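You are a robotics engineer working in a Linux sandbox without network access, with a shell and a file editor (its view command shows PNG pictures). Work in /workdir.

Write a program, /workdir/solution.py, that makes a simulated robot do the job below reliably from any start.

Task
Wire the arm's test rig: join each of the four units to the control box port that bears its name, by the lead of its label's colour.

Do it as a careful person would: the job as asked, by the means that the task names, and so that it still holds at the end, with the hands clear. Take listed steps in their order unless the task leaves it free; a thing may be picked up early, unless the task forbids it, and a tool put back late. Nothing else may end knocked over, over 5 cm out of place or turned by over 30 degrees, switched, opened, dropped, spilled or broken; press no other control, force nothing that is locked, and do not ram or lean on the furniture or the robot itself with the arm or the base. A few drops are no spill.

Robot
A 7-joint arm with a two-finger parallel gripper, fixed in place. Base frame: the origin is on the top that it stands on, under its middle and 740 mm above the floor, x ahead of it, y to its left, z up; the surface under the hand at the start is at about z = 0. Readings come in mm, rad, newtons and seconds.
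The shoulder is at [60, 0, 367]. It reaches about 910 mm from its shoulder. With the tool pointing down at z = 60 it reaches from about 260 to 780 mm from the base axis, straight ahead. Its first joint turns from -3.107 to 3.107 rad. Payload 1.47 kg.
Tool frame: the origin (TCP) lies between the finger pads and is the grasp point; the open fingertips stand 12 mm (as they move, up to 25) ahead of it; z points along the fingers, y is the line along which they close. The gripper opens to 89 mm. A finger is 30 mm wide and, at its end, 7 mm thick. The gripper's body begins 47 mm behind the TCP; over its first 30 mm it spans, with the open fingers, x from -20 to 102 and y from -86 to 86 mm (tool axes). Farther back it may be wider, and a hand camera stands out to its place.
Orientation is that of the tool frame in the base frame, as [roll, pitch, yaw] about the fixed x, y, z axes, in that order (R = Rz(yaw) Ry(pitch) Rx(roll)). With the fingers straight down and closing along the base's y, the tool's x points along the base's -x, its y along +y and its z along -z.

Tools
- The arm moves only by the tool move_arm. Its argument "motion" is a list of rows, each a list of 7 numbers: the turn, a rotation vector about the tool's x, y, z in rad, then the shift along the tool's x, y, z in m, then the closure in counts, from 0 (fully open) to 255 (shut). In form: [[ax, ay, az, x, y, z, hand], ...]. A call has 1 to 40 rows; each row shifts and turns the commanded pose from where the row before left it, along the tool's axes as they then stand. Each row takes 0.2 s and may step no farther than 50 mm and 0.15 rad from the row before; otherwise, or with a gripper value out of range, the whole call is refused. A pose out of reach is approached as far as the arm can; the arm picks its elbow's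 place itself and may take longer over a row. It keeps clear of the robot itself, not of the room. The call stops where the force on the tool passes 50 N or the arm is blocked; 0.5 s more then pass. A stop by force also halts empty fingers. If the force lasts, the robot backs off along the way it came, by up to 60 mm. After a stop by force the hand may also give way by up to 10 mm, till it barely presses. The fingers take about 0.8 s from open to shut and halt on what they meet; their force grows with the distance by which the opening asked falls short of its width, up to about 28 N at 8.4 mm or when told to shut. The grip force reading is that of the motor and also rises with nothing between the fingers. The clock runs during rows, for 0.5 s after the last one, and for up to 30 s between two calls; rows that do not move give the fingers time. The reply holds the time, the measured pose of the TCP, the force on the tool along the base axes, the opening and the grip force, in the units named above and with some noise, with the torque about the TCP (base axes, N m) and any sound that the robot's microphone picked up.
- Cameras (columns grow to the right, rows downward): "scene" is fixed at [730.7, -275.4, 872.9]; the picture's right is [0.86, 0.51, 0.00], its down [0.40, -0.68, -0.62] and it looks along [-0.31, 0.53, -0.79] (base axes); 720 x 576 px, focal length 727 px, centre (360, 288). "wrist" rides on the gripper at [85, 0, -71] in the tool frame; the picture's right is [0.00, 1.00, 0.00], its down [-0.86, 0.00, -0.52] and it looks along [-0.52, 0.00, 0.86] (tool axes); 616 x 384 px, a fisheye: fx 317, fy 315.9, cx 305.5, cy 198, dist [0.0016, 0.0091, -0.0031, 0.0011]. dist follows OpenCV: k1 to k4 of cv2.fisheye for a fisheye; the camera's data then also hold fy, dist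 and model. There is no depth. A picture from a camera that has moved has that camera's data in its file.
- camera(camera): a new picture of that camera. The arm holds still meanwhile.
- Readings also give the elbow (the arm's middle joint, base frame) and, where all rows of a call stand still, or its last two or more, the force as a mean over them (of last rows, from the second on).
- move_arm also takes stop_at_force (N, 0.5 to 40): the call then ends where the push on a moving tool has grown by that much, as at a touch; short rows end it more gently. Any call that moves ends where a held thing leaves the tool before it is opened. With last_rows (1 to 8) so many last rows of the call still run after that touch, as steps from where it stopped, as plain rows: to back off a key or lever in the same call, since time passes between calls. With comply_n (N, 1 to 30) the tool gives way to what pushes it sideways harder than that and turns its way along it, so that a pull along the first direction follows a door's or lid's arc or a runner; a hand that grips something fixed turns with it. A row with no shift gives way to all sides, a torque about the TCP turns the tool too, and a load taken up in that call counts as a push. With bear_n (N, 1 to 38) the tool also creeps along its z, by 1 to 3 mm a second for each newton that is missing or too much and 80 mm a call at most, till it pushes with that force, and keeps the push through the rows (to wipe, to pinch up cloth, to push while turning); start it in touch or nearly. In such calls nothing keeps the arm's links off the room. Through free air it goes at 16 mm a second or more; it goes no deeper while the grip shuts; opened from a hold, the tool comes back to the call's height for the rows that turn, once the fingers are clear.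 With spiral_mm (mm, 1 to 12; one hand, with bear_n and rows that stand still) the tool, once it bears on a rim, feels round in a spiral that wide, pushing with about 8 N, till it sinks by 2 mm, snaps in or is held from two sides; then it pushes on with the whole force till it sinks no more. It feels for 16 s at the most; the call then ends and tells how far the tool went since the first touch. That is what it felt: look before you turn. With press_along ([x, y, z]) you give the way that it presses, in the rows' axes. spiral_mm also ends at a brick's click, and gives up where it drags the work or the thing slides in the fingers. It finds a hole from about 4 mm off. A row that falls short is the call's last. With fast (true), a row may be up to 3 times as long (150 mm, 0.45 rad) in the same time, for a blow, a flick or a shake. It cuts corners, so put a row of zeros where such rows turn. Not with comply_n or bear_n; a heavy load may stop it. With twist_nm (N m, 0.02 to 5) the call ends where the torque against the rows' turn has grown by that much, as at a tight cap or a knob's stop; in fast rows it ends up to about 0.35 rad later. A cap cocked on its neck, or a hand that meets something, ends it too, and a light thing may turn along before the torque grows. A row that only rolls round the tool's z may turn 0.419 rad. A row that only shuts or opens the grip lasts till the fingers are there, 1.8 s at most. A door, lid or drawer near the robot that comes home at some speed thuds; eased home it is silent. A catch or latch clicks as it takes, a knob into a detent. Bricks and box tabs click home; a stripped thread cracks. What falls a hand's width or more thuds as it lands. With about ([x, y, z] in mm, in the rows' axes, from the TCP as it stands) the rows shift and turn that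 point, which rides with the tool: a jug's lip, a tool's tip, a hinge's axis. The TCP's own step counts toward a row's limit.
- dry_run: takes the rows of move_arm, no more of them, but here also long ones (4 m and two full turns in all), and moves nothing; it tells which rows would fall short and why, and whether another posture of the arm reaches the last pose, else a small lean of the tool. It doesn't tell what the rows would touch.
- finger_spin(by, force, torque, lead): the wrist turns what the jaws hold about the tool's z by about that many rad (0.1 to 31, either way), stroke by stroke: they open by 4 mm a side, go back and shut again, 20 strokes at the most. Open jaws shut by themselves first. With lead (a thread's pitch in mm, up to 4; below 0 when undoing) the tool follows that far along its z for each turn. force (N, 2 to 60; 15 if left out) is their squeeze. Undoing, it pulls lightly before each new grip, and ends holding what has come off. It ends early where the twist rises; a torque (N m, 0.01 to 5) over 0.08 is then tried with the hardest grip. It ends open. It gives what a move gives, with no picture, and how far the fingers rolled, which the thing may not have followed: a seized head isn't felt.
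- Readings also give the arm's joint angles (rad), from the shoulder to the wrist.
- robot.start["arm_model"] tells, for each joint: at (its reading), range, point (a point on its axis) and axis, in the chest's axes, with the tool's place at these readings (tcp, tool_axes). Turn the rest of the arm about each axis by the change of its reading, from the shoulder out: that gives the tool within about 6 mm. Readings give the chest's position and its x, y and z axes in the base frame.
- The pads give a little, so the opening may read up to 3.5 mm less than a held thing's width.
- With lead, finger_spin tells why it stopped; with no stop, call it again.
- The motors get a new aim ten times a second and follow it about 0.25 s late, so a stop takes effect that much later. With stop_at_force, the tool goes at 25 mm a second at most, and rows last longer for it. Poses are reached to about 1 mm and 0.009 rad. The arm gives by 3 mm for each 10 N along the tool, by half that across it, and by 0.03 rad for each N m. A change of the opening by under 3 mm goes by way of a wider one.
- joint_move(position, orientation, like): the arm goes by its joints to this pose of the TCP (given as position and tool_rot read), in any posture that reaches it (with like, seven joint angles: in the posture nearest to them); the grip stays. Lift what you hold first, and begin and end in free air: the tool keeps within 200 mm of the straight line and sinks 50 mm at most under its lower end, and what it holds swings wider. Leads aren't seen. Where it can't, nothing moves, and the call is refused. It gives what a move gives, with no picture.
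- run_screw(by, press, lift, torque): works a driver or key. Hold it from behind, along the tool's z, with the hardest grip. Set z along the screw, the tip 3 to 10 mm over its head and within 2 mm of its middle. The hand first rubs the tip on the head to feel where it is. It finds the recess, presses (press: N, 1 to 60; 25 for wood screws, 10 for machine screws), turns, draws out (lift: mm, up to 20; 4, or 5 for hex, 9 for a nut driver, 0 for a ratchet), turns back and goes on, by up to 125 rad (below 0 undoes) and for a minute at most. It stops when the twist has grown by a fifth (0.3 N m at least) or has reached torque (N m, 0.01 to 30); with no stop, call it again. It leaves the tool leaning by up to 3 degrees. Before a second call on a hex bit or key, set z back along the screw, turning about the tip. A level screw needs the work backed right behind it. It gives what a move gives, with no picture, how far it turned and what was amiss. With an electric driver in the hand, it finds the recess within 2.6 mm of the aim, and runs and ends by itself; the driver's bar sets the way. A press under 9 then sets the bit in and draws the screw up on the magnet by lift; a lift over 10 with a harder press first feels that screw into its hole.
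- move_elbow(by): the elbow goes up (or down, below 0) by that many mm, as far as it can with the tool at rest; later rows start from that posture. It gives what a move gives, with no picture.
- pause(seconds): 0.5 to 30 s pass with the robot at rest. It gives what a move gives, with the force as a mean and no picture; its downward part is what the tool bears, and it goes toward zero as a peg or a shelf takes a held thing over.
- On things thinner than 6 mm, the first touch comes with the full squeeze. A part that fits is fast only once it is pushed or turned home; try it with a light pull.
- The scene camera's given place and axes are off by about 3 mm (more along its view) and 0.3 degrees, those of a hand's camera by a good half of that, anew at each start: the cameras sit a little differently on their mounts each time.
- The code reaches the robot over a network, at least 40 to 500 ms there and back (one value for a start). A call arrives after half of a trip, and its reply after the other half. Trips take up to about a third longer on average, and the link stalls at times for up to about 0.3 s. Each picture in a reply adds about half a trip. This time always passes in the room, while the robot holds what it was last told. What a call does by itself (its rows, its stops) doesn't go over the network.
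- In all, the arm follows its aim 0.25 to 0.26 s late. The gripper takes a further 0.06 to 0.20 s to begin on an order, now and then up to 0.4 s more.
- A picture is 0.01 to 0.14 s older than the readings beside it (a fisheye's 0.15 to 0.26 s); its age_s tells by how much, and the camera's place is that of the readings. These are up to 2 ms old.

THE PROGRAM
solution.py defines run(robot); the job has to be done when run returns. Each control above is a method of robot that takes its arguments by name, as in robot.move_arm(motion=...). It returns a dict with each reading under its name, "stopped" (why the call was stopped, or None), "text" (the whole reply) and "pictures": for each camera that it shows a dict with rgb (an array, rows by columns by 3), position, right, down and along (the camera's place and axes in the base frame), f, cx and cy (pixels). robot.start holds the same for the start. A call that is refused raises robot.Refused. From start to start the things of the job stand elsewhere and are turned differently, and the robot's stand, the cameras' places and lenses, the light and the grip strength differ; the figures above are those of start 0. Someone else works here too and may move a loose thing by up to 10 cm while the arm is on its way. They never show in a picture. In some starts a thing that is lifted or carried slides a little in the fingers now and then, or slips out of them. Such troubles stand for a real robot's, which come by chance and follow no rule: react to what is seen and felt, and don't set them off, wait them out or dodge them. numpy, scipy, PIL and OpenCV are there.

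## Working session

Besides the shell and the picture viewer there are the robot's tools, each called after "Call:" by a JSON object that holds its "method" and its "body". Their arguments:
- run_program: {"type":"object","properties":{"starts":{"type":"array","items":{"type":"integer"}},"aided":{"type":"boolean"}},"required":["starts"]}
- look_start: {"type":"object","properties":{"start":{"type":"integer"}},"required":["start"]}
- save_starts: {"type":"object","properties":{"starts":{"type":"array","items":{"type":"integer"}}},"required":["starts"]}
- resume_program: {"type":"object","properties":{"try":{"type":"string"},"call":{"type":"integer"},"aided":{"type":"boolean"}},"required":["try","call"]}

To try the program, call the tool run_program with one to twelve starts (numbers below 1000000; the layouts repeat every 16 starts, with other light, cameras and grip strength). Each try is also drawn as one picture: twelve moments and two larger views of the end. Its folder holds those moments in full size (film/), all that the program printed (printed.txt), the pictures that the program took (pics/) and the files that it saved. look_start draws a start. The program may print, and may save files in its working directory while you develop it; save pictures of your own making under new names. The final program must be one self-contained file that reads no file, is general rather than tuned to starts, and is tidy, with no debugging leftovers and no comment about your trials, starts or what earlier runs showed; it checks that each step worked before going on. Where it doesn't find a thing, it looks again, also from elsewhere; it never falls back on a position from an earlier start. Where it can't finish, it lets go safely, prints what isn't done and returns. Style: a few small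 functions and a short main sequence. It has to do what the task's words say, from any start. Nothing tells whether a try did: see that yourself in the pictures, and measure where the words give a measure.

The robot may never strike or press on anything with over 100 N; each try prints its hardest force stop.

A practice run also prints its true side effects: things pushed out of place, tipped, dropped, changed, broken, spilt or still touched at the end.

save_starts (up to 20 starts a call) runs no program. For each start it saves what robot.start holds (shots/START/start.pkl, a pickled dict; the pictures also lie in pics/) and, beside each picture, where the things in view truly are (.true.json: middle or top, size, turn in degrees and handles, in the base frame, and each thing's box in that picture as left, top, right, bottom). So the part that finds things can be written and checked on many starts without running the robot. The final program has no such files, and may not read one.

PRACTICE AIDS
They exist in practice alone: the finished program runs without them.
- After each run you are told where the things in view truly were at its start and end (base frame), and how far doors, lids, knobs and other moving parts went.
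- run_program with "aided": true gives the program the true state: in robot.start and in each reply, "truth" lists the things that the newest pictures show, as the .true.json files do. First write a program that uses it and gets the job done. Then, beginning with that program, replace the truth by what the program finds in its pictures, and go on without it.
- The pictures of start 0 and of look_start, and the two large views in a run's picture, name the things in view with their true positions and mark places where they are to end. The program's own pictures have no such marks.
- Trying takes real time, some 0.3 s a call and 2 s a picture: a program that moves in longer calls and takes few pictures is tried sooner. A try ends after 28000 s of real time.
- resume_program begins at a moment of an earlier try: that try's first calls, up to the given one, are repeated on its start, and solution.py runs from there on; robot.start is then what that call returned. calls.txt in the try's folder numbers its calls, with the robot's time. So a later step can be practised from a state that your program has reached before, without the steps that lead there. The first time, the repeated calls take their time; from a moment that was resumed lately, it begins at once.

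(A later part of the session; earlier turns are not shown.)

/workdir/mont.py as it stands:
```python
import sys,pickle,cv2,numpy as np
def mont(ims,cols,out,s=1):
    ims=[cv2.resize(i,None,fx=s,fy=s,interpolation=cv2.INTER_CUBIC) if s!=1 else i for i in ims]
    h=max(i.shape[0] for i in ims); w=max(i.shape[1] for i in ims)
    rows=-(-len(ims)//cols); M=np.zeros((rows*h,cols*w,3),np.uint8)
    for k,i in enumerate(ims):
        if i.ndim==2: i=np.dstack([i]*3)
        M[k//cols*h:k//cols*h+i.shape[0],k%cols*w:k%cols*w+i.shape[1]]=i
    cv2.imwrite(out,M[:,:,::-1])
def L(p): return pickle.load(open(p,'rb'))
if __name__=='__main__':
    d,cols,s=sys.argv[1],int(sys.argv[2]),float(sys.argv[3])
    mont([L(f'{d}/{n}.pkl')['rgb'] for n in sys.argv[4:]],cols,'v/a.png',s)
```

```bash
cd /workdir && cat src/a_head.py src/b_pic.py src/c_rig.py src/cc_plugs.py
```

```text
"""Wire the test rig: plug each coloured lead into its unit and into the port of the same name.

The hand's camera measures the sockets and reads their labels. Then each plug is looked at closely,
gripped by its sides and pushed home till it snaps; one that lies under another lead or out of
reach is first drawn into the open by its cable. Lengths are in mm and angles in rad.
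"""
from dataclasses import dataclass

import cv2
import numpy as np
from scipy import ndimage
from scipy.optimize import least_squares, linear_sum_assignment
from scipy.spatial.transform import Rotation

UP = np.array([0.0, 0.0, 1.0])

# Each colour's offset from the table's colour, in r, g, b shares.
COLOURS = {"red": (0.27, -0.135, -0.135), "blue": (-0.18, -0.085, 0.265),
           "yellow": (0.125, 0.06, -0.185), "green": (-0.115, 0.17, -0.055)}

# The rig: heights of sockets and labels on its front.
SOCKET_Z, LABEL_Z = 45.0, 64.0

# A plug's body (length, width, height), the boot behind it and the longest metal tip.
BODY = np.array([28.0, 16.0, 15.0])
BOOT, TIP = 10.0, 14.0
CABLE_SPAN = 350.0      # how far apart two places on a lead's ends may be taken
SEATED = 3.6            # the gap that shows between a plug that is home and the front, at most

VIEWPOINTS = ((0, 0), (120, 0), (-120, 0), (0, 70))     # over the table: to the left, farther back
FINGER_ROW = 238        # the open fingers show below this row of the hand's picture
OPENING = 25.0          # of the fingers round a plug or a cable

# How well an outline has to fit: where a plug is expected, anywhere else, and straight in a socket.
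FAINT, SURE, STRAIGHT = 0.35, 0.45, 0.62


class Failed(Exception):
    """A step that could not be done."""


@dataclass
class Pose:
    position: np.ndarray
    axes: np.ndarray

    def shifted(self, by):
        return Pose(self.position + by, self.axes)

    def at_least(self, z):
        return self.shifted(UP * max(0.0, z - self.position[2]))

    def apply(self, points):
        return self.position + np.asarray(points, float) @ self.axes.T

    def then(self, local):
        return Pose(self.apply(local.position), self.axes @ local.axes)

    def inverse(self):
        return Pose(-self.position @ self.axes, self.axes.T)


def flat_pose(position, heading):
    """A level pose; its axes: ahead, left, up."""
    return Pose(np.array(position, float), Rotation.from_euler("z", heading).as_matrix())


def heading_of(vector):
    return float(np.arctan2(vector[1], vector[0]))


def wrap(angle):
    return (angle + np.pi) % (2 * np.pi) - np.pi


def grid(*axes):
    return np.stack(np.meshgrid(*axes, indexing="ij"), -1)


# ---------------------------------------------------------------- pictures

class Picture:
    """A picture with its camera's geometry and the strength of each lead colour per pixel."""

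    def __init__(self, data):
        self.rgb = np.asarray(data["rgb"], np.float32)
        self.grey = self.rgb.mean(2)
        self.given = Pose(np.array(data["position"], float),
                          np.column_stack([data["right"], data["down"], data["along"]]))
        self.pose = self.given
        self.focal = np.array([data["f"], data.get("fy", data["f"])])
        self.centre = np.array([data["cx"], data["cy"]])
        self.dist = data["dist"] if data.get("model") == "fisheye" else None
        self.colour = self._colours()

    def _colours(self):
        table = np.median(self.rgb[self.grey >= np.median(self.grey)], axis=0)
        light = cv2.GaussianBlur(self.rgb, (0, 0), 0.6) / table.astype(np.float32) + 0.03
        shares = light / light.sum(2, keepdims=True)
        around = ndimage.median_filter(shares[4::8, 4::8], (19, 19, 1))
        offset = shares - cv2.resize(around, shares.shape[1::-1])
        hues = np.array(list(COLOURS.values()), np.float32)
        size = np.linalg.norm(hues, axis=1)
        along = offset @ (hues.T / size)
        pure = along > 0.85 * np.linalg.norm(offset, axis=2, keepdims=True)
        strength = np.minimum(along / size, 1) * pure
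        return {name: np.ascontiguousarray(strength[..., i]) for i, name in enumerate(COLOURS)}

    def others(self, colour):
        return np.max([layer for name, layer in self.colour.items() if name != colour], axis=0)

    def _bend(self, angle):
        return 1 + sum(k * angle ** (2 * i + 2) for i, k in enumerate(self.dist))

    def project(self, points, pose=None):
        local = (pose or self.pose).inverse().apply(points)
        side, depth = local[..., :2], local[..., 2:]
        if self.dist is None:
            return self.centre + self.focal * side / np.maximum(depth, 1e-3)
        radius = np.linalg.norm(side, axis=-1, keepdims=True) + 1e-9
        angle = np.minimum(np.arctan2(radius, depth), 1.5)
        return self.centre + self.focal * side / radius * angle * self._bend(angle)

    def at_height(self, pixel, z):
        """Where a pixel's ray meets the level z."""
        side = (np.asarray(pixel, float) - self.centre) / self.focal
        if self.dist is not None:
            radius = np.linalg.norm(side) + 1e-9
            side = side / radius * np.tan(radius / self._bend(radius))
        ray = self.pose.axes @ np.append(side, 1.0)
        return self.pose.position + ray * (z - self.pose.position[2]) / min(ray[2], -1e-3)

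    def sample(self, layer, points, outside=0.0):
        """A layer's values where the given points of the room appear."""
        pixels = np.clip(self.project(points), -99, 9999)
        return ndimage.map_coordinates(layer, [pixels[..., 1], pixels[..., 0]], order=1, cval=outside)


# ---------------------------------------------------------------- finding the rig

@dataclass(eq=False)
class Socket:
    pose: Pose              # at the hole's mouth; axes: inward, left, up
    flat: bool              # takes a flat plug, which has to be level
    colour: str = None      # of the lead that belongs in it
    filled: bool = False
    tries: int = 0          # how often a plug was to be brought to it


def row_through(points, seen_from):
    """The pose of the upright front through the points: on the table under their middle, facing in."""
    flat = np.array(points)[:, :2]
    middle = (flat.min(0) + flat.max(0)) / 2
    normal = np.linalg.svd(flat - flat.mean(0))[2][1]
    middle += normal * ((flat.mean(0) - middle) @ normal)
    return flat_pose([*middle, 0], heading_of(normal * np.sign((middle - seen_from[:2]) @ normal)))


def label_score(pic, name, place, heading):
    """How much a place looks like a unit's front: coloured label, light plate, dark foot."""
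    def patch(layer, lefts, heights):
        front = flat_pose([*place[:2], 0], heading)
        return pic.sample(layer, front.apply(grid([0], lefts, heights)), np.nan)

    plate = patch(pic.grey, [-21, -16, -11, 11, 16, 21], [33, 39, 45, 51])
    foot = patch(pic.grey, [-22, -11, 0, 11, 22], [8, 14, 21])
    label = patch(pic.colour[name], np.linspace(-17, 17, 9), [60, 62, 64, 66, 68])
    light, dark = np.percentile(plate, 15), np.percentile(foot, 80)
    return np.nan_to_num((light - dark) / (light + dark + 1) * min(1.0, label.mean() / 0.35))


def find_row(pic):
    """The rig's front, from three or four of the units' labels; or None."""
    labels = []
    for name, strength in pic.colour.items():
        mask = cv2.morphologyEx(np.uint8(strength > 0.3), cv2.MORPH_CLOSE, np.ones((5, 5), np.uint8))
        _, _, stats, centres = cv2.connectedComponentsWithStats(mask)
        places = [pic.at_height(c, LABEL_Z) for c, s in zip(centres[1:], stats[1:]) if 25 < s[4] < 3000]
        tries = [(label_score(pic, name, p, heading_of(p - pic.pose.position) + turn), tuple(p))
                 for p in places if np.linalg.norm(p) < 1200 for turn in np.arange(-1.2, 1.3, 0.15)]
        score, place = max(tries, default=(0, None))
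        if score > 0.3:
            labels.append(place)
    if len(labels) < 3:
        return None
    row = row_through(labels, pic.pose.position)
    return row if np.abs(row.inverse().apply(labels)[:, 0]).max() < 20 else None


def find_holes(pic, row):
    """Dark holes in the light plates: their places along the row, their pixels and areas."""
    local = grid([0], np.arange(-400, 400, 1 / 3), np.arange(27, 63, 1 / 3))[0]
    front = pic.sample(pic.grey, row.apply(local))
    depth = 1 - front / (ndimage.grey_closing(front, (54, 1)) + 1)
    blobs, count = ndimage.label(depth > 0.35)
    holes = []
    for blob in range(1, count + 1):
        points = local[blobs == blob]
        centre, area = points.mean(0), len(points) / 9
        sight = row.inverse().apply(pic.pose.position) - centre
        if not (8 < area < 190 and abs(centre[2] - SOCKET_Z) < 10 and abs(sight[1]) < 1.25 * abs(sight[0])):
            continue
        rim = [(0, y, z) for y in (-11, -5, 0, 5, 11) for z in (-13, -8, 0, 8) if z or abs(y) > 5]
        light = pic.sample(pic.grey, row.apply(centre + rim)).min()
        if light > 1.4 * pic.sample(pic.grey, row.apply([centre, centre - 30 * UP]), np.inf).max():
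            holes.append((centre[1], pic.project(row.apply(centre)), area))
    return holes


def place_sockets(pics, row):
    """Fit the sockets' places and the camera's mounting error to the holes in several pictures."""
    seen = sorted(((*hole, pic) for pic in pics for hole in find_holes(pic, row)), key=lambda h: h[0])
    groups = np.split(np.arange(len(seen)), np.flatnonzero(np.diff([h[0] for h in seen]) > 15) + 1)
    groups = [[seen[i] for i in group] for group in groups if len(group) > 1]
    log("holes", [[round(h[0], 1) for h in g] for g in groups], len(seen))  # DEV
    if len(groups) != 2 * len(COLOURS):
        raise Failed(f"{len(groups)} sockets were found")

    def unpack(x):
        places = np.column_stack([x[6:].reshape(-1, 2), np.full(len(groups), SOCKET_Z)])
        return Pose(x[:3], Rotation.from_rotvec(x[3:6] / 500).as_matrix()), places

    def misfit(x):
        error, places = unpack(x)
        pixels = [pic.project(place, pic.given.then(error)) - pixel
                  for place, group in zip(places, groups) for _, pixel, _, pic in group]
        return np.concatenate([np.ravel(pixels) / 0.25, x[:6] / 1.7])

    guess = [row.apply([0, group[0][0], 0])[:2] for group in groups]
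    fit = least_squares(misfit, np.append(np.zeros(6), guess), loss="soft_l1")
    error, places = unpack(fit.x)
    row = row_through(places, pics[0].pose.position)
    log("fit", fit.x[:6].round(2), "rms", (np.sqrt(np.mean(fit.fun[:-6] ** 2)) * .25).round(2), row.position.round(1), np.degrees(heading_of(row.axes[:, 0])).round(2), row.inverse().apply(places)[:, :2].round(1).tolist(), [round(np.median([h[2] for h in g])) for g in groups])  # DEV
    sockets = [Socket(Pose(place, row.axes), np.median([h[2] for h in group]) > 80)
               for place, group in zip(places, groups)]
    return row, sockets, error


def read_label(pics, socket):
    """The lettering above a socket, normalised, and the strength of each colour behind it."""
    points = socket.pose.apply(grid([0], np.arange(-18.5, 18.6, 0.5), np.arange(14, 24.1, 0.5))[0])
    pic = max(pics, key=lambda p: np.ptp(p.project(points)[..., 0]) * (p.project(points)[..., 1].max() < FINGER_ROW))
    text = pic.sample(pic.grey, points).astype(float)
    text = ndimage.gaussian_filter(text, 1) - ndimage.gaussian_filter(text, 8)
    tints = [np.percentile(pic.sample(layer, points), 70) for layer in pic.colour.values()]
    return text / np.linalg.norm(text), tints


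def assign_colours(pics, sockets):
    """Give each unit's socket its label's colour, and each port that of the unit of the same name."""
    texts, tints = zip(*(read_label(pics, socket) for socket in sockets))
    units, colours = linear_sum_assignment(tints, maximize=True)
    ports = [i for i in range(len(sockets)) if i not in units]
    likeness = np.array([[max(abs(np.sum(texts[u] * np.roll(texts[p], k, 0))) for k in range(-3, 4))
                          * (sockets[u].flat == sockets[p].flat) for p in ports] for u in units])
    log("tints", np.round(tints, 2).max(1), units, colours, "likeness", likeness.round(2).tolist())  # DEV
    for u, p in zip(*linear_sum_assignment(likeness, maximize=True)):
        if likeness[u, p] < 0.5 or tints[units[u]][colours[u]] < 0.25:
            raise Failed("the labels could not be read")
        sockets[units[u]].colour = sockets[ports[p]].colour = list(COLOURS)[colours[u]]


# ---------------------------------------------------------------- finding plugs and cables

@dataclass(eq=False)
class Plug:
    colour: str
    pose: Pose              # at the body's middle; axes: toward the tip, left, up
    score: float = 0.0      # how well its outline fitted

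    @property
    def heading(self):
        return heading_of(self.pose.axes[:, 0])

    def turned(self):
        return Plug(self.colour, flat_pose(self.pose.position, self.heading + np.pi))


def cone(*rings):
    """Points on rings, given as (place along a plug, radius)."""
    turn = np.linspace(0, 2 * np.pi, 12, endpoint=False)
    return np.array([(x, r * np.cos(t), r * np.sin(t)) for x, r in rings for t in turn])


PLUG_PARTS = (grid(*np.outer(BODY / 2, [-1, 1])).reshape(-1, 3),
              cone((-BODY[0] / 2, 3.7), (-BODY[0] / 2 - BOOT, 2.8)),
              cone((-BODY[0] / 2 - BOOT, 2.0), (-BODY[0] / 2 - BOOT - 6, 2.0)))


def match_outline(pic, colour, poses, reach=0.0):
    """How well a plug's outline in each pose fits the colour (up to 1), and at what shift in pixels."""
    place = np.mean([pose.position for pose in poses], axis=0)
    centre = pic.project(place)
    zoom = 3 * np.linalg.norm(place - pic.pose.position) / pic.focal[0]
    half, spare = 110, int(3 * reach)

    def patch(layer):
        warp = np.column_stack([zoom * np.eye(2), half + spare - zoom * centre])
        return cv2.warpAffine(layer, warp, (2 * (half + spare) + 1,) * 2)

    own = patch(pic.colour[colour])
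    level = max(0.25, 0.5 * np.percentile(own, 99))
    evidence = np.clip((own - level) / (0.4 * level), -1, 1).astype(np.float32)
    hidden = (patch(cv2.dilate(pic.others(colour), np.ones((3, 3)))) > 0.3) & (evidence < 0)
    evidence[hidden] = 0
    results = []
    for pose in poses:
        shape = np.zeros((2 * half + 1,) * 2, np.uint8)
        for part in PLUG_PARTS:
            corners = (pic.project(pose.apply(part)) - centre) * zoom + half
            cv2.fillConvexPoly(shape, cv2.convexHull(np.int32(np.round(corners * 16))), 1, shift=4)
        template = np.float32(shape) * 2 - cv2.dilate(shape, cv2.getStructuringElement(cv2.MORPH_ELLIPSE, (19, 19)))
        scores = cv2.matchTemplate(evidence, template, cv2.TM_CCORR)
        scores += cv2.matchTemplate(np.float32(hidden), np.abs(template), cv2.TM_CCORR) / 2
        _, score, _, spot = cv2.minMaxLoc(scores)
        results.append((score / np.abs(template).sum(), (np.array(spot) - spare) / zoom))
    return results


def fit_plug(pic, colour, place):
    """The plug of a colour that best fits what lies near a place on the table."""
    def improve(plug, span, count, reach):
        place, headings = plug.pose.position, plug.heading + np.linspace(-span, span, count + 1)
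        results = match_outline(pic, colour, [flat_pose(place, h) for h in headings], reach)
        best = np.argmax([score for score, _ in results])
        place = pic.at_height(pic.project(place) + results[best][1], BODY[2] / 2)
        return Plug(colour, flat_pose(place, headings[best]), results[best][0])

    rough = improve(Plug(colour, flat_pose(place, 0)), np.pi, 36, 14)
    both = [improve(improve(plug, 0.2, 16, 8), 0.04, 8, 2) for plug in (rough, rough.turned())]
    plug = max(both, key=lambda plug: plug.score + 0.04 * len(trace_cable(pic, plug, 4)))
    log("      fit", colour, plug.pose.position[:2], round(np.degrees(plug.heading), 1), [(round(p.score, 2), len(trace_cable(pic, p, 4))) for p in both])  # DEV
    return plug


def table_map(row):
    """Points 2 mm apart on the table before the rig, at a plug's height."""
    return row.apply(grid(np.arange(-460, 0, 2), np.arange(-460, 460, 2), [BODY[2] / 2])[:, :, 0])


def find_plugs(pic, row, colour, count=1, near=None, least=SURE):
    """So many loose plugs of a colour, as far as a picture shows them; with near, within 30 mm of it."""
    points = table_map(row)
    solid = ndimage.gaussian_filter(pic.sample(pic.colour[colour], points), 2.5)
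    peaks = (solid == ndimage.maximum_filter(solid, 11)) & (solid > 0.25)
    if near is not None:
        peaks &= np.linalg.norm(points - near, axis=-1) < 30
    plugs = []
    for place in points[peaks][np.argsort(-solid[peaks])][:6]:
        plug = len(plugs) < count and fit_plug(pic, colour, place)
        if plug and plug.score > least and row.inverse().apply(plug.pose.position)[0] < -7 \
                and all(np.linalg.norm(plug.pose.position - p.pose.position) > 14 for p in plugs):
            plugs.append(plug)
    return plugs


def trace_cable(pic, plug, most=28):
    """Level poses every 8 mm along a plug's cable, each facing the plug."""
    place, heading = plug.pose.apply([-BODY[0] / 2 - BOOT, 0, -3]), plug.heading
    turns = np.linspace(-0.6, 0.6, 25)
    others, poses = pic.others(plug.colour), []
    while len(poses) < most:
        probes = [flat_pose(place, heading + t).apply(np.outer(np.arange(4, 45, 2), [-1, 0, 0])) for t in turns]
        own = pic.sample(pic.colour[plug.colour], probes)
        seen = own[:, :9].mean(1)
        if seen.max() < 0.12 and pic.sample(others, probes)[:, :9].max() > 0.3:
            seen = own[:, 9:].mean(1)       # it passes under another lead
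        if seen.max() < 0.12:
            break
        heading += turns[np.argmax(seen - 0.1 * np.abs(turns))]
        place = flat_pose(place, heading).apply([-8, 0, 0])
        poses.append(flat_pose(place, heading))
    return poses


def is_covered(pics, colour, pose, width):
    """Whether another lead is where fingers that come down round a pose would shut it in."""
    local = grid(np.arange(-21, 16, 2), np.arange(-width, width + 1, 2), np.arange(8, 45, 3)).reshape(-1, 3)
    points = pose.apply(local) - UP * pose.position[2]
    taken = np.min([pic.sample(pic.others(colour), points) for pic in pics], axis=0) > 0.35
    if len(pics) > 1 and width < 12: log("   crowding", taken.sum(), [int(taken[np.abs(local[:, 1]) <= w].sum()) for w in (4, 6, 8)])  # DEV
    return taken.sum() > 10


def lies_low(pics, colour, pose):
    """Whether all pictures show a cable along a pose on the table, so that nothing holds it up there."""
    points = pose.apply(grid([-12, -4, 4], np.arange(-4, 5), [0])[:, :, 0])
    return all(pic.sample(pic.colour[colour], points).max(1).min() > 0.15 for pic in pics)


def seen_hold(pic, colour, hold):
    """The hold on a gripped plug, allowing for a slide down the pads; None if the plug is far off."""
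    pose = pic.tool.then(hold.inverse())
    (score, shift), = match_outline(pic, colour, [pose], 16)
    rise = shift[1] / (pic.project(pose.position + UP) - pic.project(pose.position))[1]
    log("      held", round(score, 2), shift, round(rise, 1), hold.position)  # DEV
    rise *= abs(shift[1]) > 5       # less is within the error of the grasp
    return hold.shifted(-rise * UP) if score > FAINT and abs(rise) < 6 else None


def seating(pic, socket):
    """How far a plug in a socket stands out from being home, and how well its outline fits there."""
    gaps = np.arange(-3, TIP, 0.5)
    poses = [socket.pose.then(flat_pose([-BODY[0] / 2 - gap, 0, 0], 0)) for gap in gaps]
    scores = [score for score, _ in match_outline(pic, socket.colour, poses)]
    log("      seat", socket.colour, gaps[np.argmax(scores)], round(max(scores), 2))  # DEV
    return gaps[np.argmax(scores)], max(scores)
```

```bash
cd /workdir && cat src/d_arm.py src/dd_bench.py src/e_survey.py; cat dv.py ls.sh; ls runs | tail -20; ls runs/026_start11/ runs/026_start11/pics | head -80
```

```text
# ---------------------------------------------------------------- the arm

SHOULDER = np.array([60.0, 0.0])
RING = (203.0, 717.0)                           # the wrist's least and greatest distance from it
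MOUNT = Pose(np.array([85.0, 0.0, -71.0]),      # the hand's camera in the tool's frame
             np.array([[0.0, -0.8557, -0.5174], [1.0, 0.0, 0.0], [0.0, -0.5174, 0.8557]]))


def hand_axes(heading, lean):
    """Fingers down and leaning ahead, the camera behind them."""
    return Rotation.from_euler("yz", [np.pi - lean, heading]).as_matrix()


def wrist_of(pose):
    """The wrist's place as seen from above the shoulder."""
    return pose.apply([0, 0, -247])[:2] - SHOULDER


def strain(pose):
    """How far the wrist is outside the ring in which the arm moves freely."""
    radius = np.linalg.norm(wrist_of(pose))
    return abs(radius - np.clip(radius, *RING))


def eased(pose):
    """A pose to look from, shifted in or out till it is well within reach."""
    radius = np.linalg.norm(wrist_of(pose))
    return pose.shifted(np.append(wrist_of(pose), 0) * (np.clip(radius, RING[0] + 20, RING[1]) / radius - 1))


def twist(pose):
    """How far the hand is turned left from facing outward, which is about where the last joint ends."""
    return (heading_of(-pose.axes[:, 0]) - heading_of(wrist_of(pose)) + 1) % (2 * np.pi) - 1


def between(start, path, step):
    """Poses along straight lines through the path, at most a step apart, turning the way the wrist can."""
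    poses = [start]
    for goal in path:
        last = poses[-1]
        shift = goal.position - last.position
        yaw = twist(goal) - twist(last) + wrap(heading_of(wrist_of(goal)) - heading_of(wrist_of(last)))
        tilt = Rotation.from_matrix(last.axes.T @ flat_pose(UP, -yaw).axes @ goal.axes).as_rotvec()
        count = int(max(np.linalg.norm(shift), 340 * (abs(yaw) + np.linalg.norm(tilt))) / step) + 1
        poses += [Pose(last.position + shift * k,
                       flat_pose(UP, yaw * k).axes @ last.axes @ Rotation.from_rotvec(tilt * k).as_matrix())
                  for k in np.arange(1, count + 1) / count]
    return poses


class Arm:
    """The robot's controls in terms of poses in the base frame."""

    def __init__(self, robot):
        self.robot = robot
        self.closure = 0
        self.offset = np.zeros(3)       # from the tool's readings to the places that its camera gives
        self._read(robot.start)
        self.mount_error = Pose(np.zeros(3), np.eye(3))

    def _read(self, reply):
        self.reply = reply
        self.pose = Pose(self.offset + reply["position"], Rotation.from_euler("xyz", reply["tool_rot"]).as_matrix())
        self.width = reply["grip_width"]
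        return reply

    def _rows(self, path, step):
        poses = between(self.pose, path, step)
        steps = [a.inverse().then(b) for a, b in zip(poses, poses[1:])]
        return [[*Rotation.from_matrix(s.axes).as_rotvec().tolist(), *(s.position / 1000).tolist(), self.closure]
                for s in steps]

    def move(self, *path, step=40.0, rest=0, **options):
        """Go through the poses and stand still for some rows; tells whether the tool got there."""
        rows = self._rows(path, step) + [[0.0] * 6 + [self.closure]] * rest
        for first in range(0, len(rows), 40):
            if self._read(self.robot.move_arm(motion=rows[first:first + 40], **options))["stopped"]:
                log("   stopped", self.reply["stopped"][:110], self.pose.position, self.reply["force"])  # DEV
                return False
        if path and np.linalg.norm(path[-1].position - self.pose.position) >= 10: log("   SHORT", self.pose.position, path[-1].position, self.reply["joint angles"])  # DEV
        return not path or np.linalg.norm(path[-1].position - self.pose.position) < 10

    def settle(self, goal, within=0.6):
        """Nudge the tool on to a pose that friction has left it a little short of."""
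        for _ in range(5):
            miss = goal.position - self.pose.position
            if np.linalg.norm(miss) < within:
                break
            self.move(goal.shifted(-0.3 * miss), rest=1)

    def reaches(self, *path):
        rows = next(rows for step in (60, 90, 130, 200) if len(rows := self._rows(path, step)) <= 40)
        reply = self.robot.dry_run(motion=rows)
        log("   dry", reply["text"][:230])  # DEV
        return "would fall short" not in reply

    def unfold(self, goal):
        """Go to a pose in the plain elbow-up posture."""
        azimuth = heading_of(wrist_of(goal))
        roll = wrap(azimuth - heading_of(goal.axes[:, 0]))
        self._read(self.robot.joint_move(
            position=goal.position.tolist(), orientation=Rotation.from_matrix(goal.axes).as_euler("xyz").tolist(),
            like=[azimuth, 0.0, 0.0, 2.3, 0.0, 0.8, roll]))

    def grip(self, width):
        self.closure = int(np.clip(round(253.5 - 2.83 * width), 0, 255)) if width else 255
        self.move(rest=1)

    def look(self):
        """A picture from the hand's camera, placed by its calibration."""
        reply = self.robot.pause(seconds=0.5)
        pic = Picture(self.robot.camera(camera="wrist")["pictures"]["wrist"])
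        pic.tool = pic.given.then(MOUNT.inverse())
        self.offset = pic.tool.position - reply["position"]
        self._read(reply)
        log("      look", self.offset, reply["time"], reply["joint angles"], reply["elbow"])  # DEV
        pic.pose = pic.given.then(self.mount_error)
        return pic

    def viewing(self, target, heading, lean, distance):
        """The tool's pose that has a target in the middle of the camera's picture."""
        axes = hand_axes(heading, lean)
        return eased(Pose(target - axes @ MOUNT.apply([0, 0, distance]), axes))


# ---------------------------------------------------------------- room for the hand

def box_points(low, high):
    return grid(*(np.linspace(a, b, int((b - a) / 14) + 2) for a, b in zip(low, high))).reshape(-1, 3)


# The nearly shut hand in the tool's frame: fingers, knuckles, body, block, camera, wrist.
HAND = np.vstack([box_points(*box) for box in (
    ((-15, -26, -25), (15, 26, 23)), ((-8, -56, -55), (8, 56, -37)), ((-25, -50, -90), (25, 50, -47)),
    ((-33, -50, -150), (33, 50, -90)), ((-57, -20, -125), (-30, 20, -84)), ((78, -13, -100), (110, 13, -67)),
    ((-42, -42, -290), (42, 42, -150)))])
STAND = (np.array([-140.0, -130.0, 70.0]), np.array([140.0, 215.0, 103.0]))
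SEATED_PLUG = np.array([(-42.0, -8.0, SOCKET_Z - 8), (0.0, 8.0, SOCKET_Z + 8)])


class Bench:
    """The rig with its sockets, and what the hand has to keep clear of."""

    def __init__(self, row, sockets):
        self.row, self.sockets = row, sockets
        self.inward, self.heading = row.axes[:, 0], heading_of(row.axes[:, 0])
        lefts = [self.left_of(socket) for socket in sockets]
        end = max(lefts)
        tall = [((9, left - 25, 0), (62, left + 25, 160)) for left in lefts[:2] + lefts[-2:]]
        bounds = [((140, -2e3, 0), (2e3, 2e3, 2e3)), ((-2e3, end + 175, 0), (2e3, 2e3, 2e3)),
                  ((-2e3, -2e3, 0), (2e3, -end - 175, 2e3))]
        self.blocks = np.array([((0, -end - 31, 0), (85, end + 31, 89))] + tall + bounds)
        self.pinched = []       # places where the fingers have gone for a cable

    def unwired(self):
        return sorted({socket.colour for socket in self.sockets if not socket.filled})

    def left_of(self, thing):
        return self.row.inverse().apply(thing.pose.position)[1]

    def clearance(self, pose):
        points = pose.apply(HAND)
        local = self.row.inverse().apply(points)
        plugs = [SEATED_PLUG + (0, self.left_of(socket), 0) for socket in self.sockets if socket.filled]
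        boxes = [(points, *STAND)] + [(local, low, high) for low, high in (*self.blocks, *plugs)]
        return min(np.linalg.norm(p - np.clip(p, low, high), axis=1).min() for p, low, high in boxes)

    def is_clear(self, start, *path, margin=4.0):
        margin = min(margin, self.clearance(start) - 1)
        return all(self.clearance(pose) > margin for pose in between(start, path, 15.0)[1:])

    def route(self, start, goal, height, margin=4.0):
        """A clear way from start to goal: up, across and down, if need be higher or round by the front."""
        for rise, back in ((0, 0), (0, 40), (25, 40), (50, 40), (50, 90), (120, 40)):
            out = [pose.at_least(height + rise) for pose in (start, goal)]
            wide = [pose.shifted(-back * self.inward) for pose in out] if back else []
            path = [out[0], *wide, out[1], goal]
            if self.is_clear(start, *path, margin=margin):
                return path
        return None


# ---------------------------------------------------------------- surveying the rig

def overview(row, left=0.0, back=0.0):
    """The tool's pose for a view of the table before the rig."""
    return Pose(row.apply([-280 - back, left, 255]), hand_axes(heading_of(row.axes[:, 0]), 0.26))


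def search_row(arm):
    """Find the rig's front in the scene camera's picture, else by looking round with the hand."""
    row = find_row(Picture(arm.robot.start["pictures"]["scene"]))
    bearing = heading_of(arm.pose.position)
    for turn in (0.0, 0.6, -0.6, 1.2, -1.2):
        for facing in (1.3, -1.3):
            if row is None:
                place = flat_pose([0, 0, 0], bearing + turn).apply([430, 0, 330])
                try:
                    arm.unfold(Pose(place, hand_axes(bearing + turn + facing, 0.2)))
                except arm.robot.Refused:
                    continue
                row = find_row(arm.look()) or find_row(Picture(arm.robot.camera(camera="scene")["pictures"]["scene"]))
    if row is None:
        raise Failed("the rig was not found")
    return row


def survey(arm):
    """Measure the rig's front and its sockets, and calibrate the hand's camera on them."""
    row = search_row(arm)
    arm.unfold(overview(row))
    log("unfolded", arm.reply["joint angles"], arm.reply["time"], arm.reply["stopped"])  # DEV
    pics = []
    for distance in (200, 230, 185):
        arm.move(arm.viewing(row.apply([0, 0, LABEL_Z]), heading_of(row.axes[:, 0]), 0.38, distance + 170), rest=2)
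        row = find_row(arm.look()) or row
        for left, turn, lean in ((200, 0, 0.44), (180, 0.45, 0.35), (0, 0, 0.5), (-180, -0.45, 0.35), (-200, 0, 0.44)):
            target = row.apply([0, left, SOCKET_Z + 8])
            arm.move(arm.viewing(target, heading_of(row.axes[:, 0]) + turn, lean, distance), rest=3)
            pics.append(arm.look())
        try:
            row, sockets, arm.mount_error = place_sockets(pics, row)
            for pic in pics:
                pic.pose = pic.given.then(arm.mount_error)
            assign_colours(pics, sockets)
            return row, sockets
        except Failed as failure:
            reason = failure
    raise reason


import glob,json,cv2,numpy as np,os
from mont import mont
def pics(run,cam='wrist'):
    out={}
    for f in sorted(glob.glob(f'runs/{run}/pics/*_{cam}.png')):
        d=json.load(open(f[:-4]+'.json')); d['rgb']=cv2.imread(f)[:,:,::-1].copy(); out[int(os.path.basename(f).split('_')[0])]=d
    return out
def show(run,idx,cols=3,s=1,gain=None,out='v/a.png'):
    P=pics(run); ims=[]
    for i in idx:
        im=P[i]['rgb']; im=np.clip(im*(gain or 150/np.percentile(im,80)),0,255).astype(np.uint8); cv2.putText(im,str(i),(5,20),0,.7,(255,255,255),2); ims.append(im)
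    mont(ims,cols,out,s)
if __name__=='__main__':
    import sys
    show(sys.argv[1],list(map(int,sys.argv[4:])),int(sys.argv[2]),float(sys.argv[3]))
#!/bin/bash
grep -v "      fit\|      start\|      look\|   stopped stopped in row [0-9]*: the force on the tool changed\|dry every\|   down\|crowding 0 \|   aim\|^holes\|^tints\|^unfolded\|   hold 0\|pushed 17 -\?[01]\.[0-9] snap\|seat [a-z]* -\?[012]\.[05] 0\.[6-9]\|held 0\.[6-9][0-9]* \[[^]]*\] -\?0\.[0-9]\|shut 1[56]\.[0-9] " $(find runs/$1 -name log.txt | head -1) | cut -c1-${2:-190}
023_start700031
023_start700036
024_start12322
024_start20483
024_start31012
024_start4096
024_start45061
024_start60006
024_start80007
024_start8209
025_start54
025_start58
025_start6
025_start60006
026_start11
026_start4
026_start54
026_start58
026_start60006
026_start7
runs/026_start11/:
calls.txt
film
film.png
log.txt
pics
printed.txt
solution.py

runs/026_start11/pics:
000_scene.json
000_scene.png
000_wrist.json
000_wrist.png
005_wrist.json
005_wrist.png
008_wrist.json
008_wrist.png
012_wrist.json
012_wrist.png
015_wrist.json
015_wrist.png
019_wrist.json
019_wrist.png
022_wrist.json
022_wrist.png
028_wrist.json
028_wrist.png
033_wrist.json
033_wrist.png
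037_wrist.json
037_wrist.png
047_wrist.json
047_wrist.png
055_wrist.json
055_wrist.png
061_wrist.json
061_wrist.png
066_wrist.json
066_wrist.png
070_wrist.json
070_wrist.png
079_wrist.json
079_wrist.png
089_wrist.json
089_wrist.png
096_wrist.json
096_wrist.png
1001_wrist.json
1001_wrist.png
1019_wrist.json
1019_wrist.png
101_wrist.json
101_wrist.png
1023_wrist.json
1023_wrist.png
1026_wrist.json
1026_wrist.png
1039_wrist.json
1039_wrist.png
1042_wrist.json
1042_wrist.png
104_wrist.json
104_wrist.png
1055_wrist.json
1055_wrist.png
1059_wrist.json
1059_wrist.png
1062_wrist.json
1062_wrist.png
1074_wrist.json
1074_wrist.png
1082_wrist.json
1082_wrist.png
1090_wrist.json
1090_wrist.png
1100_wrist.json
1100_wrist.png
1105_wrist.json
1105_wrist.png
```

```bash
cd /workdir && grep -n "" runs/026_start11/log.txt | sed -n '/step 332.6/,/step 731.3/p' | grep -v "      start\|dry every" | cut -c1-170 | head -150; ls runs/026_start11/pics/*_wrist.png | sed 's/.*\///; s/_wrist.png//' | sort -n | tr '\n' ' ' | cut -c1-900
```

```text
162:step 332.6 blue [225.2   23.73] 161 165 0 0.7
164:   hold 0
165:      look [ 0.24  1.1  -1.36] 339.4 [0.148, -0.48, -0.171, 3.026, 0.007, 0.853, 0.328] [-28.3, -20.8, 650.5]
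166:      fit blue [224.41  23.13] 163.4 [(0.82, 4), (0.72, 0)]
167:      look [ 0.29  1.39 -1.41] 344.0 [0.271, -0.063, -0.223, 3.035, 0.204, 0.44, 0.138] [93.4, -0.8, 662.3]
168:      fit blue [224.53  23.71] 162.6 [(0.82, 4), (0.76, 0)]
169:   crowding 0 [0, 0, 0]
170:   stopped stopped in row 8: the force on the tool changed by as much as was asked; the commanded pose now lies on the ro [235.19  21.99  27.09] [-0.2, 0.3, 0.9]
171:   down [-0.28  1.71 -0.6 ] [-0.2, 0.3, 0.9]
172:   shut 15.7 27.5 [0.1, -0.2, 0.0]
173:      look [ 0.64  1.15 -1.07] 364.4 [0.668, 0.208, 0.106, 2.754, 1.649, 0.182, 0.707] [142.4, 72.2, 643.1]
174:      held 0.65 [-2.45  0.  ] 0.0 [-10.87  -0.    19.69]
175:   aim [-17.72   0.24   0.84]
176:   stopped stopped in row 15: the force on the tool changed by as much as was asked; the commanded pose now lies on the r [285.64 209.55  65.03] [-0.5, -1.2, -0.6]
177:   pushed 17 1.4 snap [-1.43  0.56  0.34] [-0.5, -1.2, -0.6] 15.7 369.2 roll -0.002 0.0
178:      look [ 0.65  1.42 -1.48] 372.7 [0.642, -0.082, 0.075, 2.922, 1.073, 0.246, 1.248] [81.0, 22.2, 661.9]
179:      seat blue 0.5 0.84
180:      look [ 0.55  1.23 -1.41] 379.5 [-0.112, -0.115, -0.12, 2.389, 0.291, 0.946, 1.157] [78.3, -7.8, 664.9]
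181:      fit yellow [716.37 129.07] 71.4 [(0.68, 4), (0.65, 4)]
182:      fit yellow [717.67 161.93] 53.7 [(0.61, 1), (0.62, 4)]
183:step 379.5 yellow [716.37 129.07] 71 -66 0 0.68
185:   hold 0
186:      look [ 0.6   1.23 -1.18] 387.2 [0.127, 0.771, -0.026, 1.468, 0.384, 0.82, 1.758] [298.7, 28.8, 541.2]
187:      fit yellow [715.51 129.69] 75.4 [(0.78, 4), (0.7, 4)]
188:      look [ 0.27  1.11 -1.09] 391.6 [0.113, 0.937, 0.003, 1.414, 0.393, 0.726, 1.653] [326.6, 32.8, 500.8]
189:      fit yellow [716.92 165.56] 43.7 [(0.69, 0), (0.69, 4)]
190:      look [ 0.68  1.3  -1.04] 397.1 [0.421, 0.569, -0.241, 1.571, -0.077, 1.056, 1.824] [251.1, 71.2, 587.2]
205:   plans 28 1261
207:   tow yellow [699.4   67.77   4.5 ] 78 [748.13  56.6    4.5 ] 117
208:   stopped stopped in row 8: the force on the tool changed by as much as was asked; the commanded pose now lies on the ro [698.08  59.7   25.56] [0.3, 0.6, 0.1]
209:   down [ 0.04 -1.51 -0.31] [0.3, 0.6, 0.1]
210:   shut 3.6 27.8 [-0.4, -0.8, -0.2]
211:      look [ 0.4   1.3  -1.34] 419.0 [-0.131, -0.112, -0.106, 2.386, 0.302, 0.951, 1.152] [75.9, -8.4, 664.4]
212:      fit yellow [742.8  122.61] 84.0 [(0.75, 4), (0.7, 0)]
213:      fit yellow [720.8  164.55] 51.1 [(0.67, 4), (0.66, 1)]
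214:step 419.0 yellow [720.8  164.55] 51 -66 1 0.67
216:   hold 0
217:      look [ 0.24  1.1  -1.15] 426.8 [0.239, 0.749, -0.058, 1.543, 0.353, 0.665, 2.189] [291.1, 54.5, 546.5]
218:      fit yellow [720.5  165.96] 52.9 [(0.85, 4), (0.76, 0)]
219:      look [ 0.32  1.07 -0.95] 431.3 [0.216, 0.904, -0.019, 1.504, 0.387, 0.55, 2.114] [315.9, 56.3, 506.5]
220:      fit yellow [720.56 165.98] 52.0 [(0.82, 4), (0.79, 0)]
221:   crowding 0 [0, 0, 0]
222:   stopped stopped in row 8: the force on the tool changed by as much as was asked; the commanded pose now lies on the ro [713.62 157.67  27.65] [0.4, -0.9, 1.8]
223:   down [ 0.12  0.73 -0.04] [0.4, -0.9, 1.8]
224:   shut 16.7 27.3 [-0.8, 0.5, 1.2]
225:      look [ 0.25  1.37 -1.17] 453.3 [0.112, 0.553, 0.227, 2.196, 0.431, 0.356, 1.47] [255.6, 32.8, 589.5]
226:      held 0.75 [-1.62 10.55] 5.1 [-11.14  -0.    20.65]
227:   aim [-16.79   0.39  -0.46]
228:   stopped stopped in row 8: the force on the tool changed by as much as was asked; the commanded pose now lies on the ro [516.45 195.37  59.83] [-0.7, 0.5, 1.7]
229:   pushed 17 15.0 None [-14.99   0.8   -0.76] [-0.7, 0.5, 1.7] 16.4 461.6 roll 0.002 0.0
230:      look [ 0.23  1.33 -1.29] 463.9 [0.115, 0.572, 0.234, 2.189, 0.445, 0.337, 1.461] [260.1, 37.1, 587.7]
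231:      held 0.82 [-1.62 15.42] 7.4 [-11.14  -0.    20.65]
232:Setback: the yellow plug did not go in.
233:      look [ 0.32  1.08 -1.09] 481.9 [-0.346, -0.531, 0.005, 2.744, 0.286, 1.037, 1.07] [-36.6, 34.7, 646.2]
234:      fit yellow [490.4  131.67] 142.3 [(0.68, 4), (0.62, 0)]
235:      fit yellow [743.58 131.49] 52.6 [(0.76, 4), (0.74, 2)]
236:step 481.9 yellow [490.4  131.67] 142 -66 2 0.68
238:   hold 0
239:      look [ 0.43  1.24 -1.4 ] 489.4 [-0.023, 0.358, 0.222, 2.11, 0.173, 0.874, 0.735] [211.1, 8.3, 622.4]
240:      fit yellow [484.46 129.01] 104.8 [(0.69, 0), (0.69, 4)]
241:      look [ 0.5   1.2  -1.03] 495.9 [0.192, 0.082, 0.108, 2.25, -0.253, 0.883, 2.039] [132.3, 18.9, 654.7]
256:   plans 28 1349
258:   tow yellow [564.3   31.82   4.5 ] 122 [657.14 -51.88   4.5 ] 134
259:   stopped stopped in row 8: the force on the tool changed by as much as was asked; the commanded pose now lies on the ro [568.    25.6   25.57] [-1.1, 0.1, 1.4]
260:   down [ 0.13 -0.56 -0.3 ] [-1.1, 0.1, 1.4]
261:   shut 3.3 27.8 [1.0, 0.2, 0.7]
262:      look [ 0.37  1.11 -1.46] 520.2 [-0.367, -0.536, 0.028, 2.747, 0.3, 1.038, 1.059] [-37.0, 38.5, 645.8]
263:      fit yellow [736.14 109.72] 85.7 [(0.75, 4), (0.68, 0)]
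264:      fit yellow [609.93  76.37] 151.4 [(0.77, 4), (0.73, 0)]
265:step 520.2 yellow [736.14 109.72] 86 -165 0 0.75
267:   hold 0
268:      look [ 0.68  1.13 -1.54] 528.3 [-0.021, 0.911, 0.133, 1.222, 0.206, 0.988, 1.595] [323.4, 0.9, 505.5]
269:      fit yellow [735.45 110.13] 89.4 [(0.86, 4), (0.76, 0)]
270:      look [ 0.52  1.35 -1.23] 532.7 [-0.023, 1.061, 0.141, 1.175, 0.202, 0.899, 1.501] [341.3, 0.5, 463.9]
271:      fit yellow [735.07 110.31] 89.4 [(0.86, 4), (0.8, 0)]
272:   crowding 0 [0, 0, 0]
273:   stopped stopped in row 8: the force on the tool changed by as much as was asked; the commanded pose now lies on the ro [736.22  99.35  27.37] [-0.6, -1.3, 0.5]
274:   down [ 1.27  0.49 -0.32] [-0.6, -1.3, 0.5]
275:   shut 16.0 28.2 [-0.3, 0.2, -0.5]
276:      look [ 0.5   0.95 -1.25] 553.0 [0.098, 0.763, 0.182, 1.799, 0.295, 0.538, 1.548] [297.6, 31.8, 544.2]
277:      held 0.83 [-0.82  0.  ] 0.0 [-10.97   0.    19.67]
278:   aim [-17.83   0.15   0.99]
279:   stopped stopped in row 15: the force on the tool changed by as much as was asked; the commanded pose now lies on the r [615.4  209.65  64.75] [0.1, -0.1, -0.4]
280:   pushed 17 0.8 snap [-0.83  0.88  0.09] [0.1, -0.1, -0.4] 16.0 557.9 roll 0.002 0.0
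281:      look [ 0.77  1.12 -1.43] 561.5 [0.091, 0.646, 0.166, 1.826, 0.298, 0.639, 1.552] [277.1, 30.5, 570.8]
282:      seat yellow 1.5 0.82
283:      look [ 0.58  1.32 -1.46] 566.2 [-0.012, 0.74, 0.211, 1.63, 0.367, 0.759, 1.45] [299.3, 8.9, 548.8]
284:      seat green 2.0 0.69
285:      seat yellow 1.5 0.77
286:      look [ 0.53  1.39 -1.24] 570.7 [-0.087, 0.33, 0.349, 2.323, 0.621, 0.489, 1.26] [202.9, 5.3, 630.4]
287:      seat yellow -3.0 -0.23
288:      seat green 0.5 0.77
289:      look [ 0.46  1.19 -1.11] 574.7 [-0.105, 0.122, 0.454, 2.608, 0.873, 0.426, 1.112] [140.2, 12.0, 650.4]
290:      seat red 2.0 0.77
291:      seat blue 0.5 0.81
292:      look [ 0.64  1.28 -1.28] 579.0 [0.049, -0.281, 0.644, 2.986, 1.367, 0.482, 0.993] [19.2, 28.0, 661.1]
293:      seat blue 1.0 0.8
294:      seat red 1.0 0.79
295:      look [ 0.61  1.1  -1.25] 584.4 [-0.365, -0.534, 0.023, 2.747, 0.298, 1.037, 1.061] [-38.7, 36.0, 648.7]
296:      fit yellow [607.6   78.96] 158.6 [(0.78, 4), (0.73, 0)]
297:step 584.4 yellow [607.6   78.96] 159 -66 3 0.78
298:      look [ 0.63  0.87 -0.95] 590.4 [-0.122, 0.412, 0.316, 1.822, -0.386, 1.0, 1.967] [225.9, -3.8, 614.5]
299:   plans 0 0
300:Setback: no way was found to draw the yellow plug into the open.
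301:      look [ 0.27  1.38 -1.27] 596.4 [-0.4, 0.257, 0.23, 1.95, 0.241, 1.0, 1.257] [176.9, -38.6, 635.8]
302:      fit yellow [602.72  79.96] 145.1 [(0.71, 4), (0.69, 0)]
303:step 596.4 yellow [602.72  79.96] 145 -66 4 0.71
305:   hold 0
306:      look [ 0.42  1.13 -1.35] 602.8 [-0.206, 0.693, 0.342, 1.595, -0.049, 1.103, 0.728] [282.2, -31.6, 561.4]
307:      fit yellow [599.21  76.26] 119.7 [(0.67, 4), (0.62, 0)]
308:      look [ 0.42  1.12 -1.4 ] 607.8 [-0.204, 0.745, 0.276, 1.761, 0.087, 0.794, 0.995] [293.5, -35.2, 547.8]
309:      fit yellow [597.52  83.15] 130.0 [(0.72, 4), (0.71, 0)]
310:   crowding 57 [28, 44, 57]
311:      look [ 0.28  0.8  -1.2 ] 613.6 [0.155, 0.365, 0.01, 1.868, -0.248, 0.96, 1.887] [208.9, 25.4, 621.0]
326:   plans 28 532
328:   tow yellow [626.23  45.28   4.5 ] 110 [663.75  12.24   4.5 ] 135
329:   stopped stopped in row 8: the force on the tool changed by as much as was asked; the commanded pose now lies on the ro [629.08  39.9   25.4 ] [0.2, 0.1, 1.0]
330:   down [ 0.56  0.92 -0.48] [0.2, 0.1, 1.0]
331:   shut 2.7 28.3 [0.2, -0.2, 0.0]
332:      look [ 0.65  1.48 -1.02] 636.0 [-0.356, 0.253, 0.187, 1.95, 0.244, 1.0, 1.257] [180.0, -33.9, 636.9]
333:      fit yellow [620.05   3.8 ] 178.0 [(0.81, 4), (0.7, 0)]
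334:step 636.0 yellow [620.05   3.8 ] 178 -66 5 0.81
336:   hold 0
337:      look [ 0.35  1.41 -1.46] 643.6 [-0.253, 0.794, 0.347, 1.408, -0.227, 1.265, 0.171] [301.2, -43.1, 537.7]
338:      fit yellow [618.26   1.92] 164.3 [(0.78, 4), (0.72, 0)]
339:      look [ 0.37  1.44 -1.24] 648.3 [-0.243, 0.897, 0.288, 1.45, -0.185, 1.1, 0.349] [315.3, -49.4, 512.5]
340:      fit yellow [619.34   2.45] 169.4 [(0.7, 4), (0.69, 0)]
341:   crowding 0 [0, 0, 0]
342:   stopped stopped in row 8: the force on the tool changed by as much as was asked; the commanded pose now lies on the ro [630.17  -0.46  27.06] [-0.1, 0.2, 0.4]
343:   down [-0.44 -0.81 -0.64] [-0.1, 0.2, 0.4]
344:   shut 16.1 27.8 [0.7, -0.3, 0.1]
345:      look [ 0.3   1.34 -1.35] 672.6 [0.009, 0.574, 0.316, 2.192, 0.314, 0.344, 1.553] [262.3, 18.2, 587.6]
346:      held 0.54 [-1.63 -0.81] -0.4 [-11.18   0.    19.66]
347:   aim [-18.08   0.54   0.9 ]
348:   stopped stopped in row 11: the force on the tool changed by as much as was asked; the commanded pose now lies on the r [517.5  198.44  64.75] [0.7, -1.9, -0.5]
349:   pushed 17 11.9 None [-11.88  -0.25   0.1 ] [0.7, -1.9, -0.5] 16.1 681.4 roll -0.002 0.0
350:      look [ 0.83  1.15 -1.07] 683.9 [0.012, 0.567, 0.316, 2.208, 0.326, 0.332, 1.541] [259.7, 19.6, 585.4]
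351:      held 0.55 [-1.63 -1.63] -0.8 [-11.18   0.    19.66]
352:   aim [-18.37   0.21   2.57]
353:   stopped stopped in row 11: the force on the tool changed by as much as was asked; the commanded pose now lies on the r [518.93 198.35  66.73] [1.2, -0.9, 0.0]
354:   pushed 17 12.0 None [-11.97  -1.68   2.07] [1.2, -0.9, 0.0] 16.1 687.9 roll 0.003 0.0
355:      look [ 0.72  1.28 -1.02] 690.3 [0.019, 0.565, 0.312, 2.21, 0.332, 0.325, 1.532] [260.0, 19.6, 589.7]
356:      held 0.54 [-1.63 -0.81] -0.4 [-11.18   0.    19.66]
357:   aim [-18.34   0.12  -1.38]
358:   stopped stopped in row 11: the force on the tool changed by as much as was asked; the commanded pose now lies on the r [518.62 198.28  61.98] [1.0, -1.4, -0.1]
359:   pushed 17 12.0 None [-12.04  -1.37  -2.68] [1.0, -1.4, -0.1] 16.1 694.4 roll 0.003 0.0
360:      look [ 0.75  1.21 -1.01] 696.9 [0.019, 0.567, 0.311, 2.206, 0.34, 0.326, 1.522] [260.6, 21.1, 585.6]
361:      held 0.54 [-1.63 -0.81] -0.4 [-11.18   0.    19.66]
362:   aim [-17.51   2.19  -0.06]
363:   stopped stopped in row 12: the force on the tool changed by as much as was asked; the commanded pose now lies on the r [515.95 198.21  64.19] [0.1, -1.2, -0.6]
000 005 008 012 015 019 022 028 033 037 047 055 061 066 070 079 089 096 101 104 114 122 127 132 135 144 152 157 162 165 168 182 185 189 192 196 201 204 213 220 226 230 233 240 247 252 256 260 263 276 280 283 291 302 312 317 320 334 338 341 349 355 359 363 366 369 373 376 382 387 390 393 408 412 415 424 434 439 444 455 468 472 475 491 494 508 512 515 522 528 535 540 546 562 565 568 571 575 579 582 589 599 609 616 623 639 643 646 654 659 666 672 677 694 697 711 715 718 725 730 735 742 747 760 764 767 775 783 788 794 800 817 822 825 831 839 844 849 855 870 873 876 879 883 886 899 903 906 914 919 925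 931 936 949 953 956 966 976 986 995 1001 1019 1023 1026 1039 1042 1055 1059 1062 1074 1082 1090 1100 1105 1117 1120 1124 1127 1131 1135 1138 1146 1151 1157 1166 1171 1190 1194 1197 1205 1213 1219 1225 1233 1246 1250 1264 1268 1271 1279 1284 1294 1302 1309 1325 1329 1332 1340 1349 1354 1359 1366 
```

View /workdir/runs/026_start11/film.png

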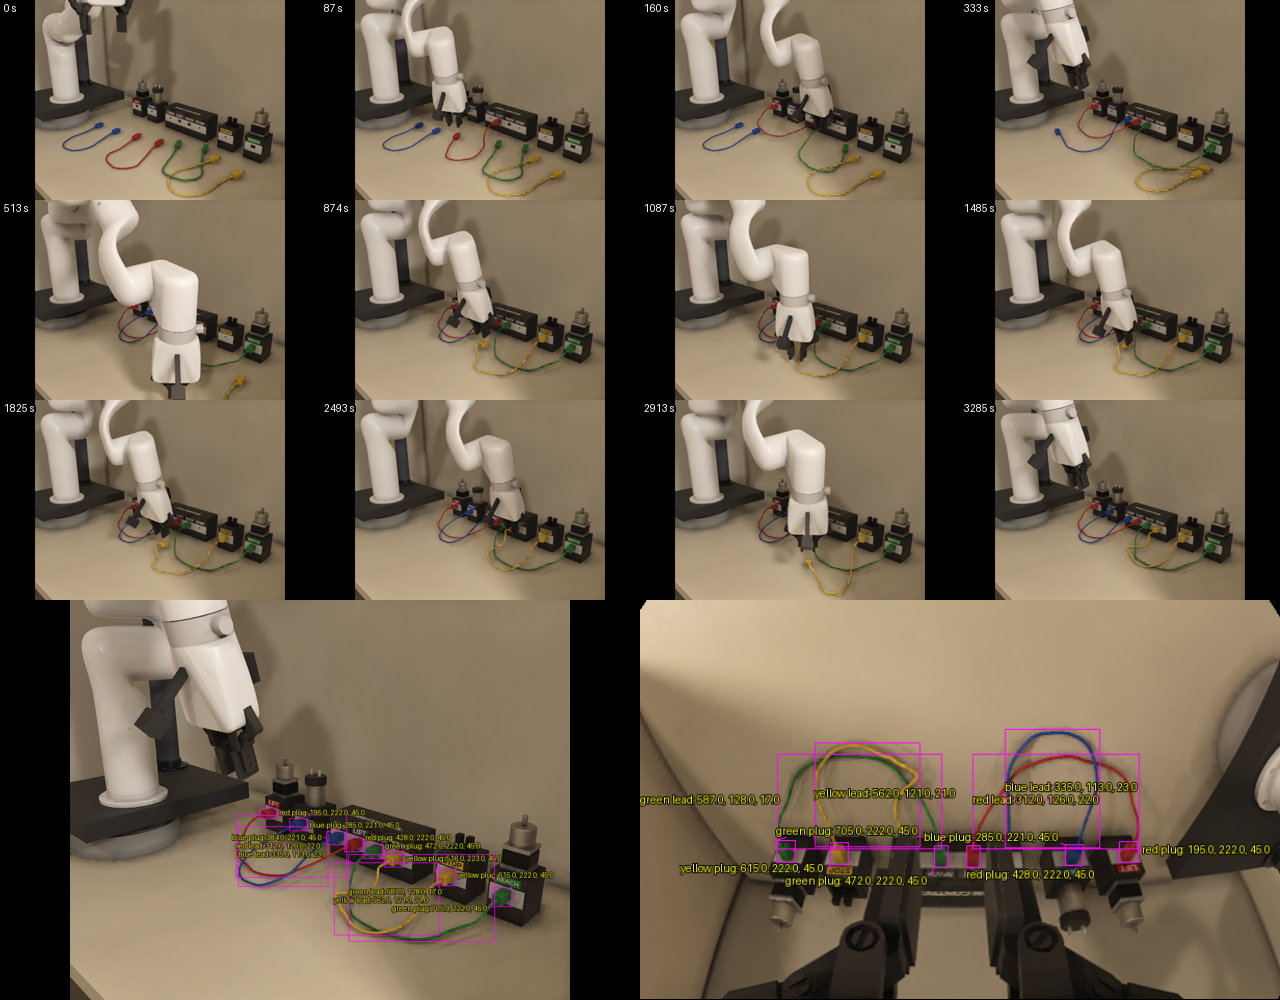

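```bash
cd /workdir && python3 dv.py 026_start11 3 0.8 233 240 247 252 256 260 276 280 283 
```

```text
(no output)
```

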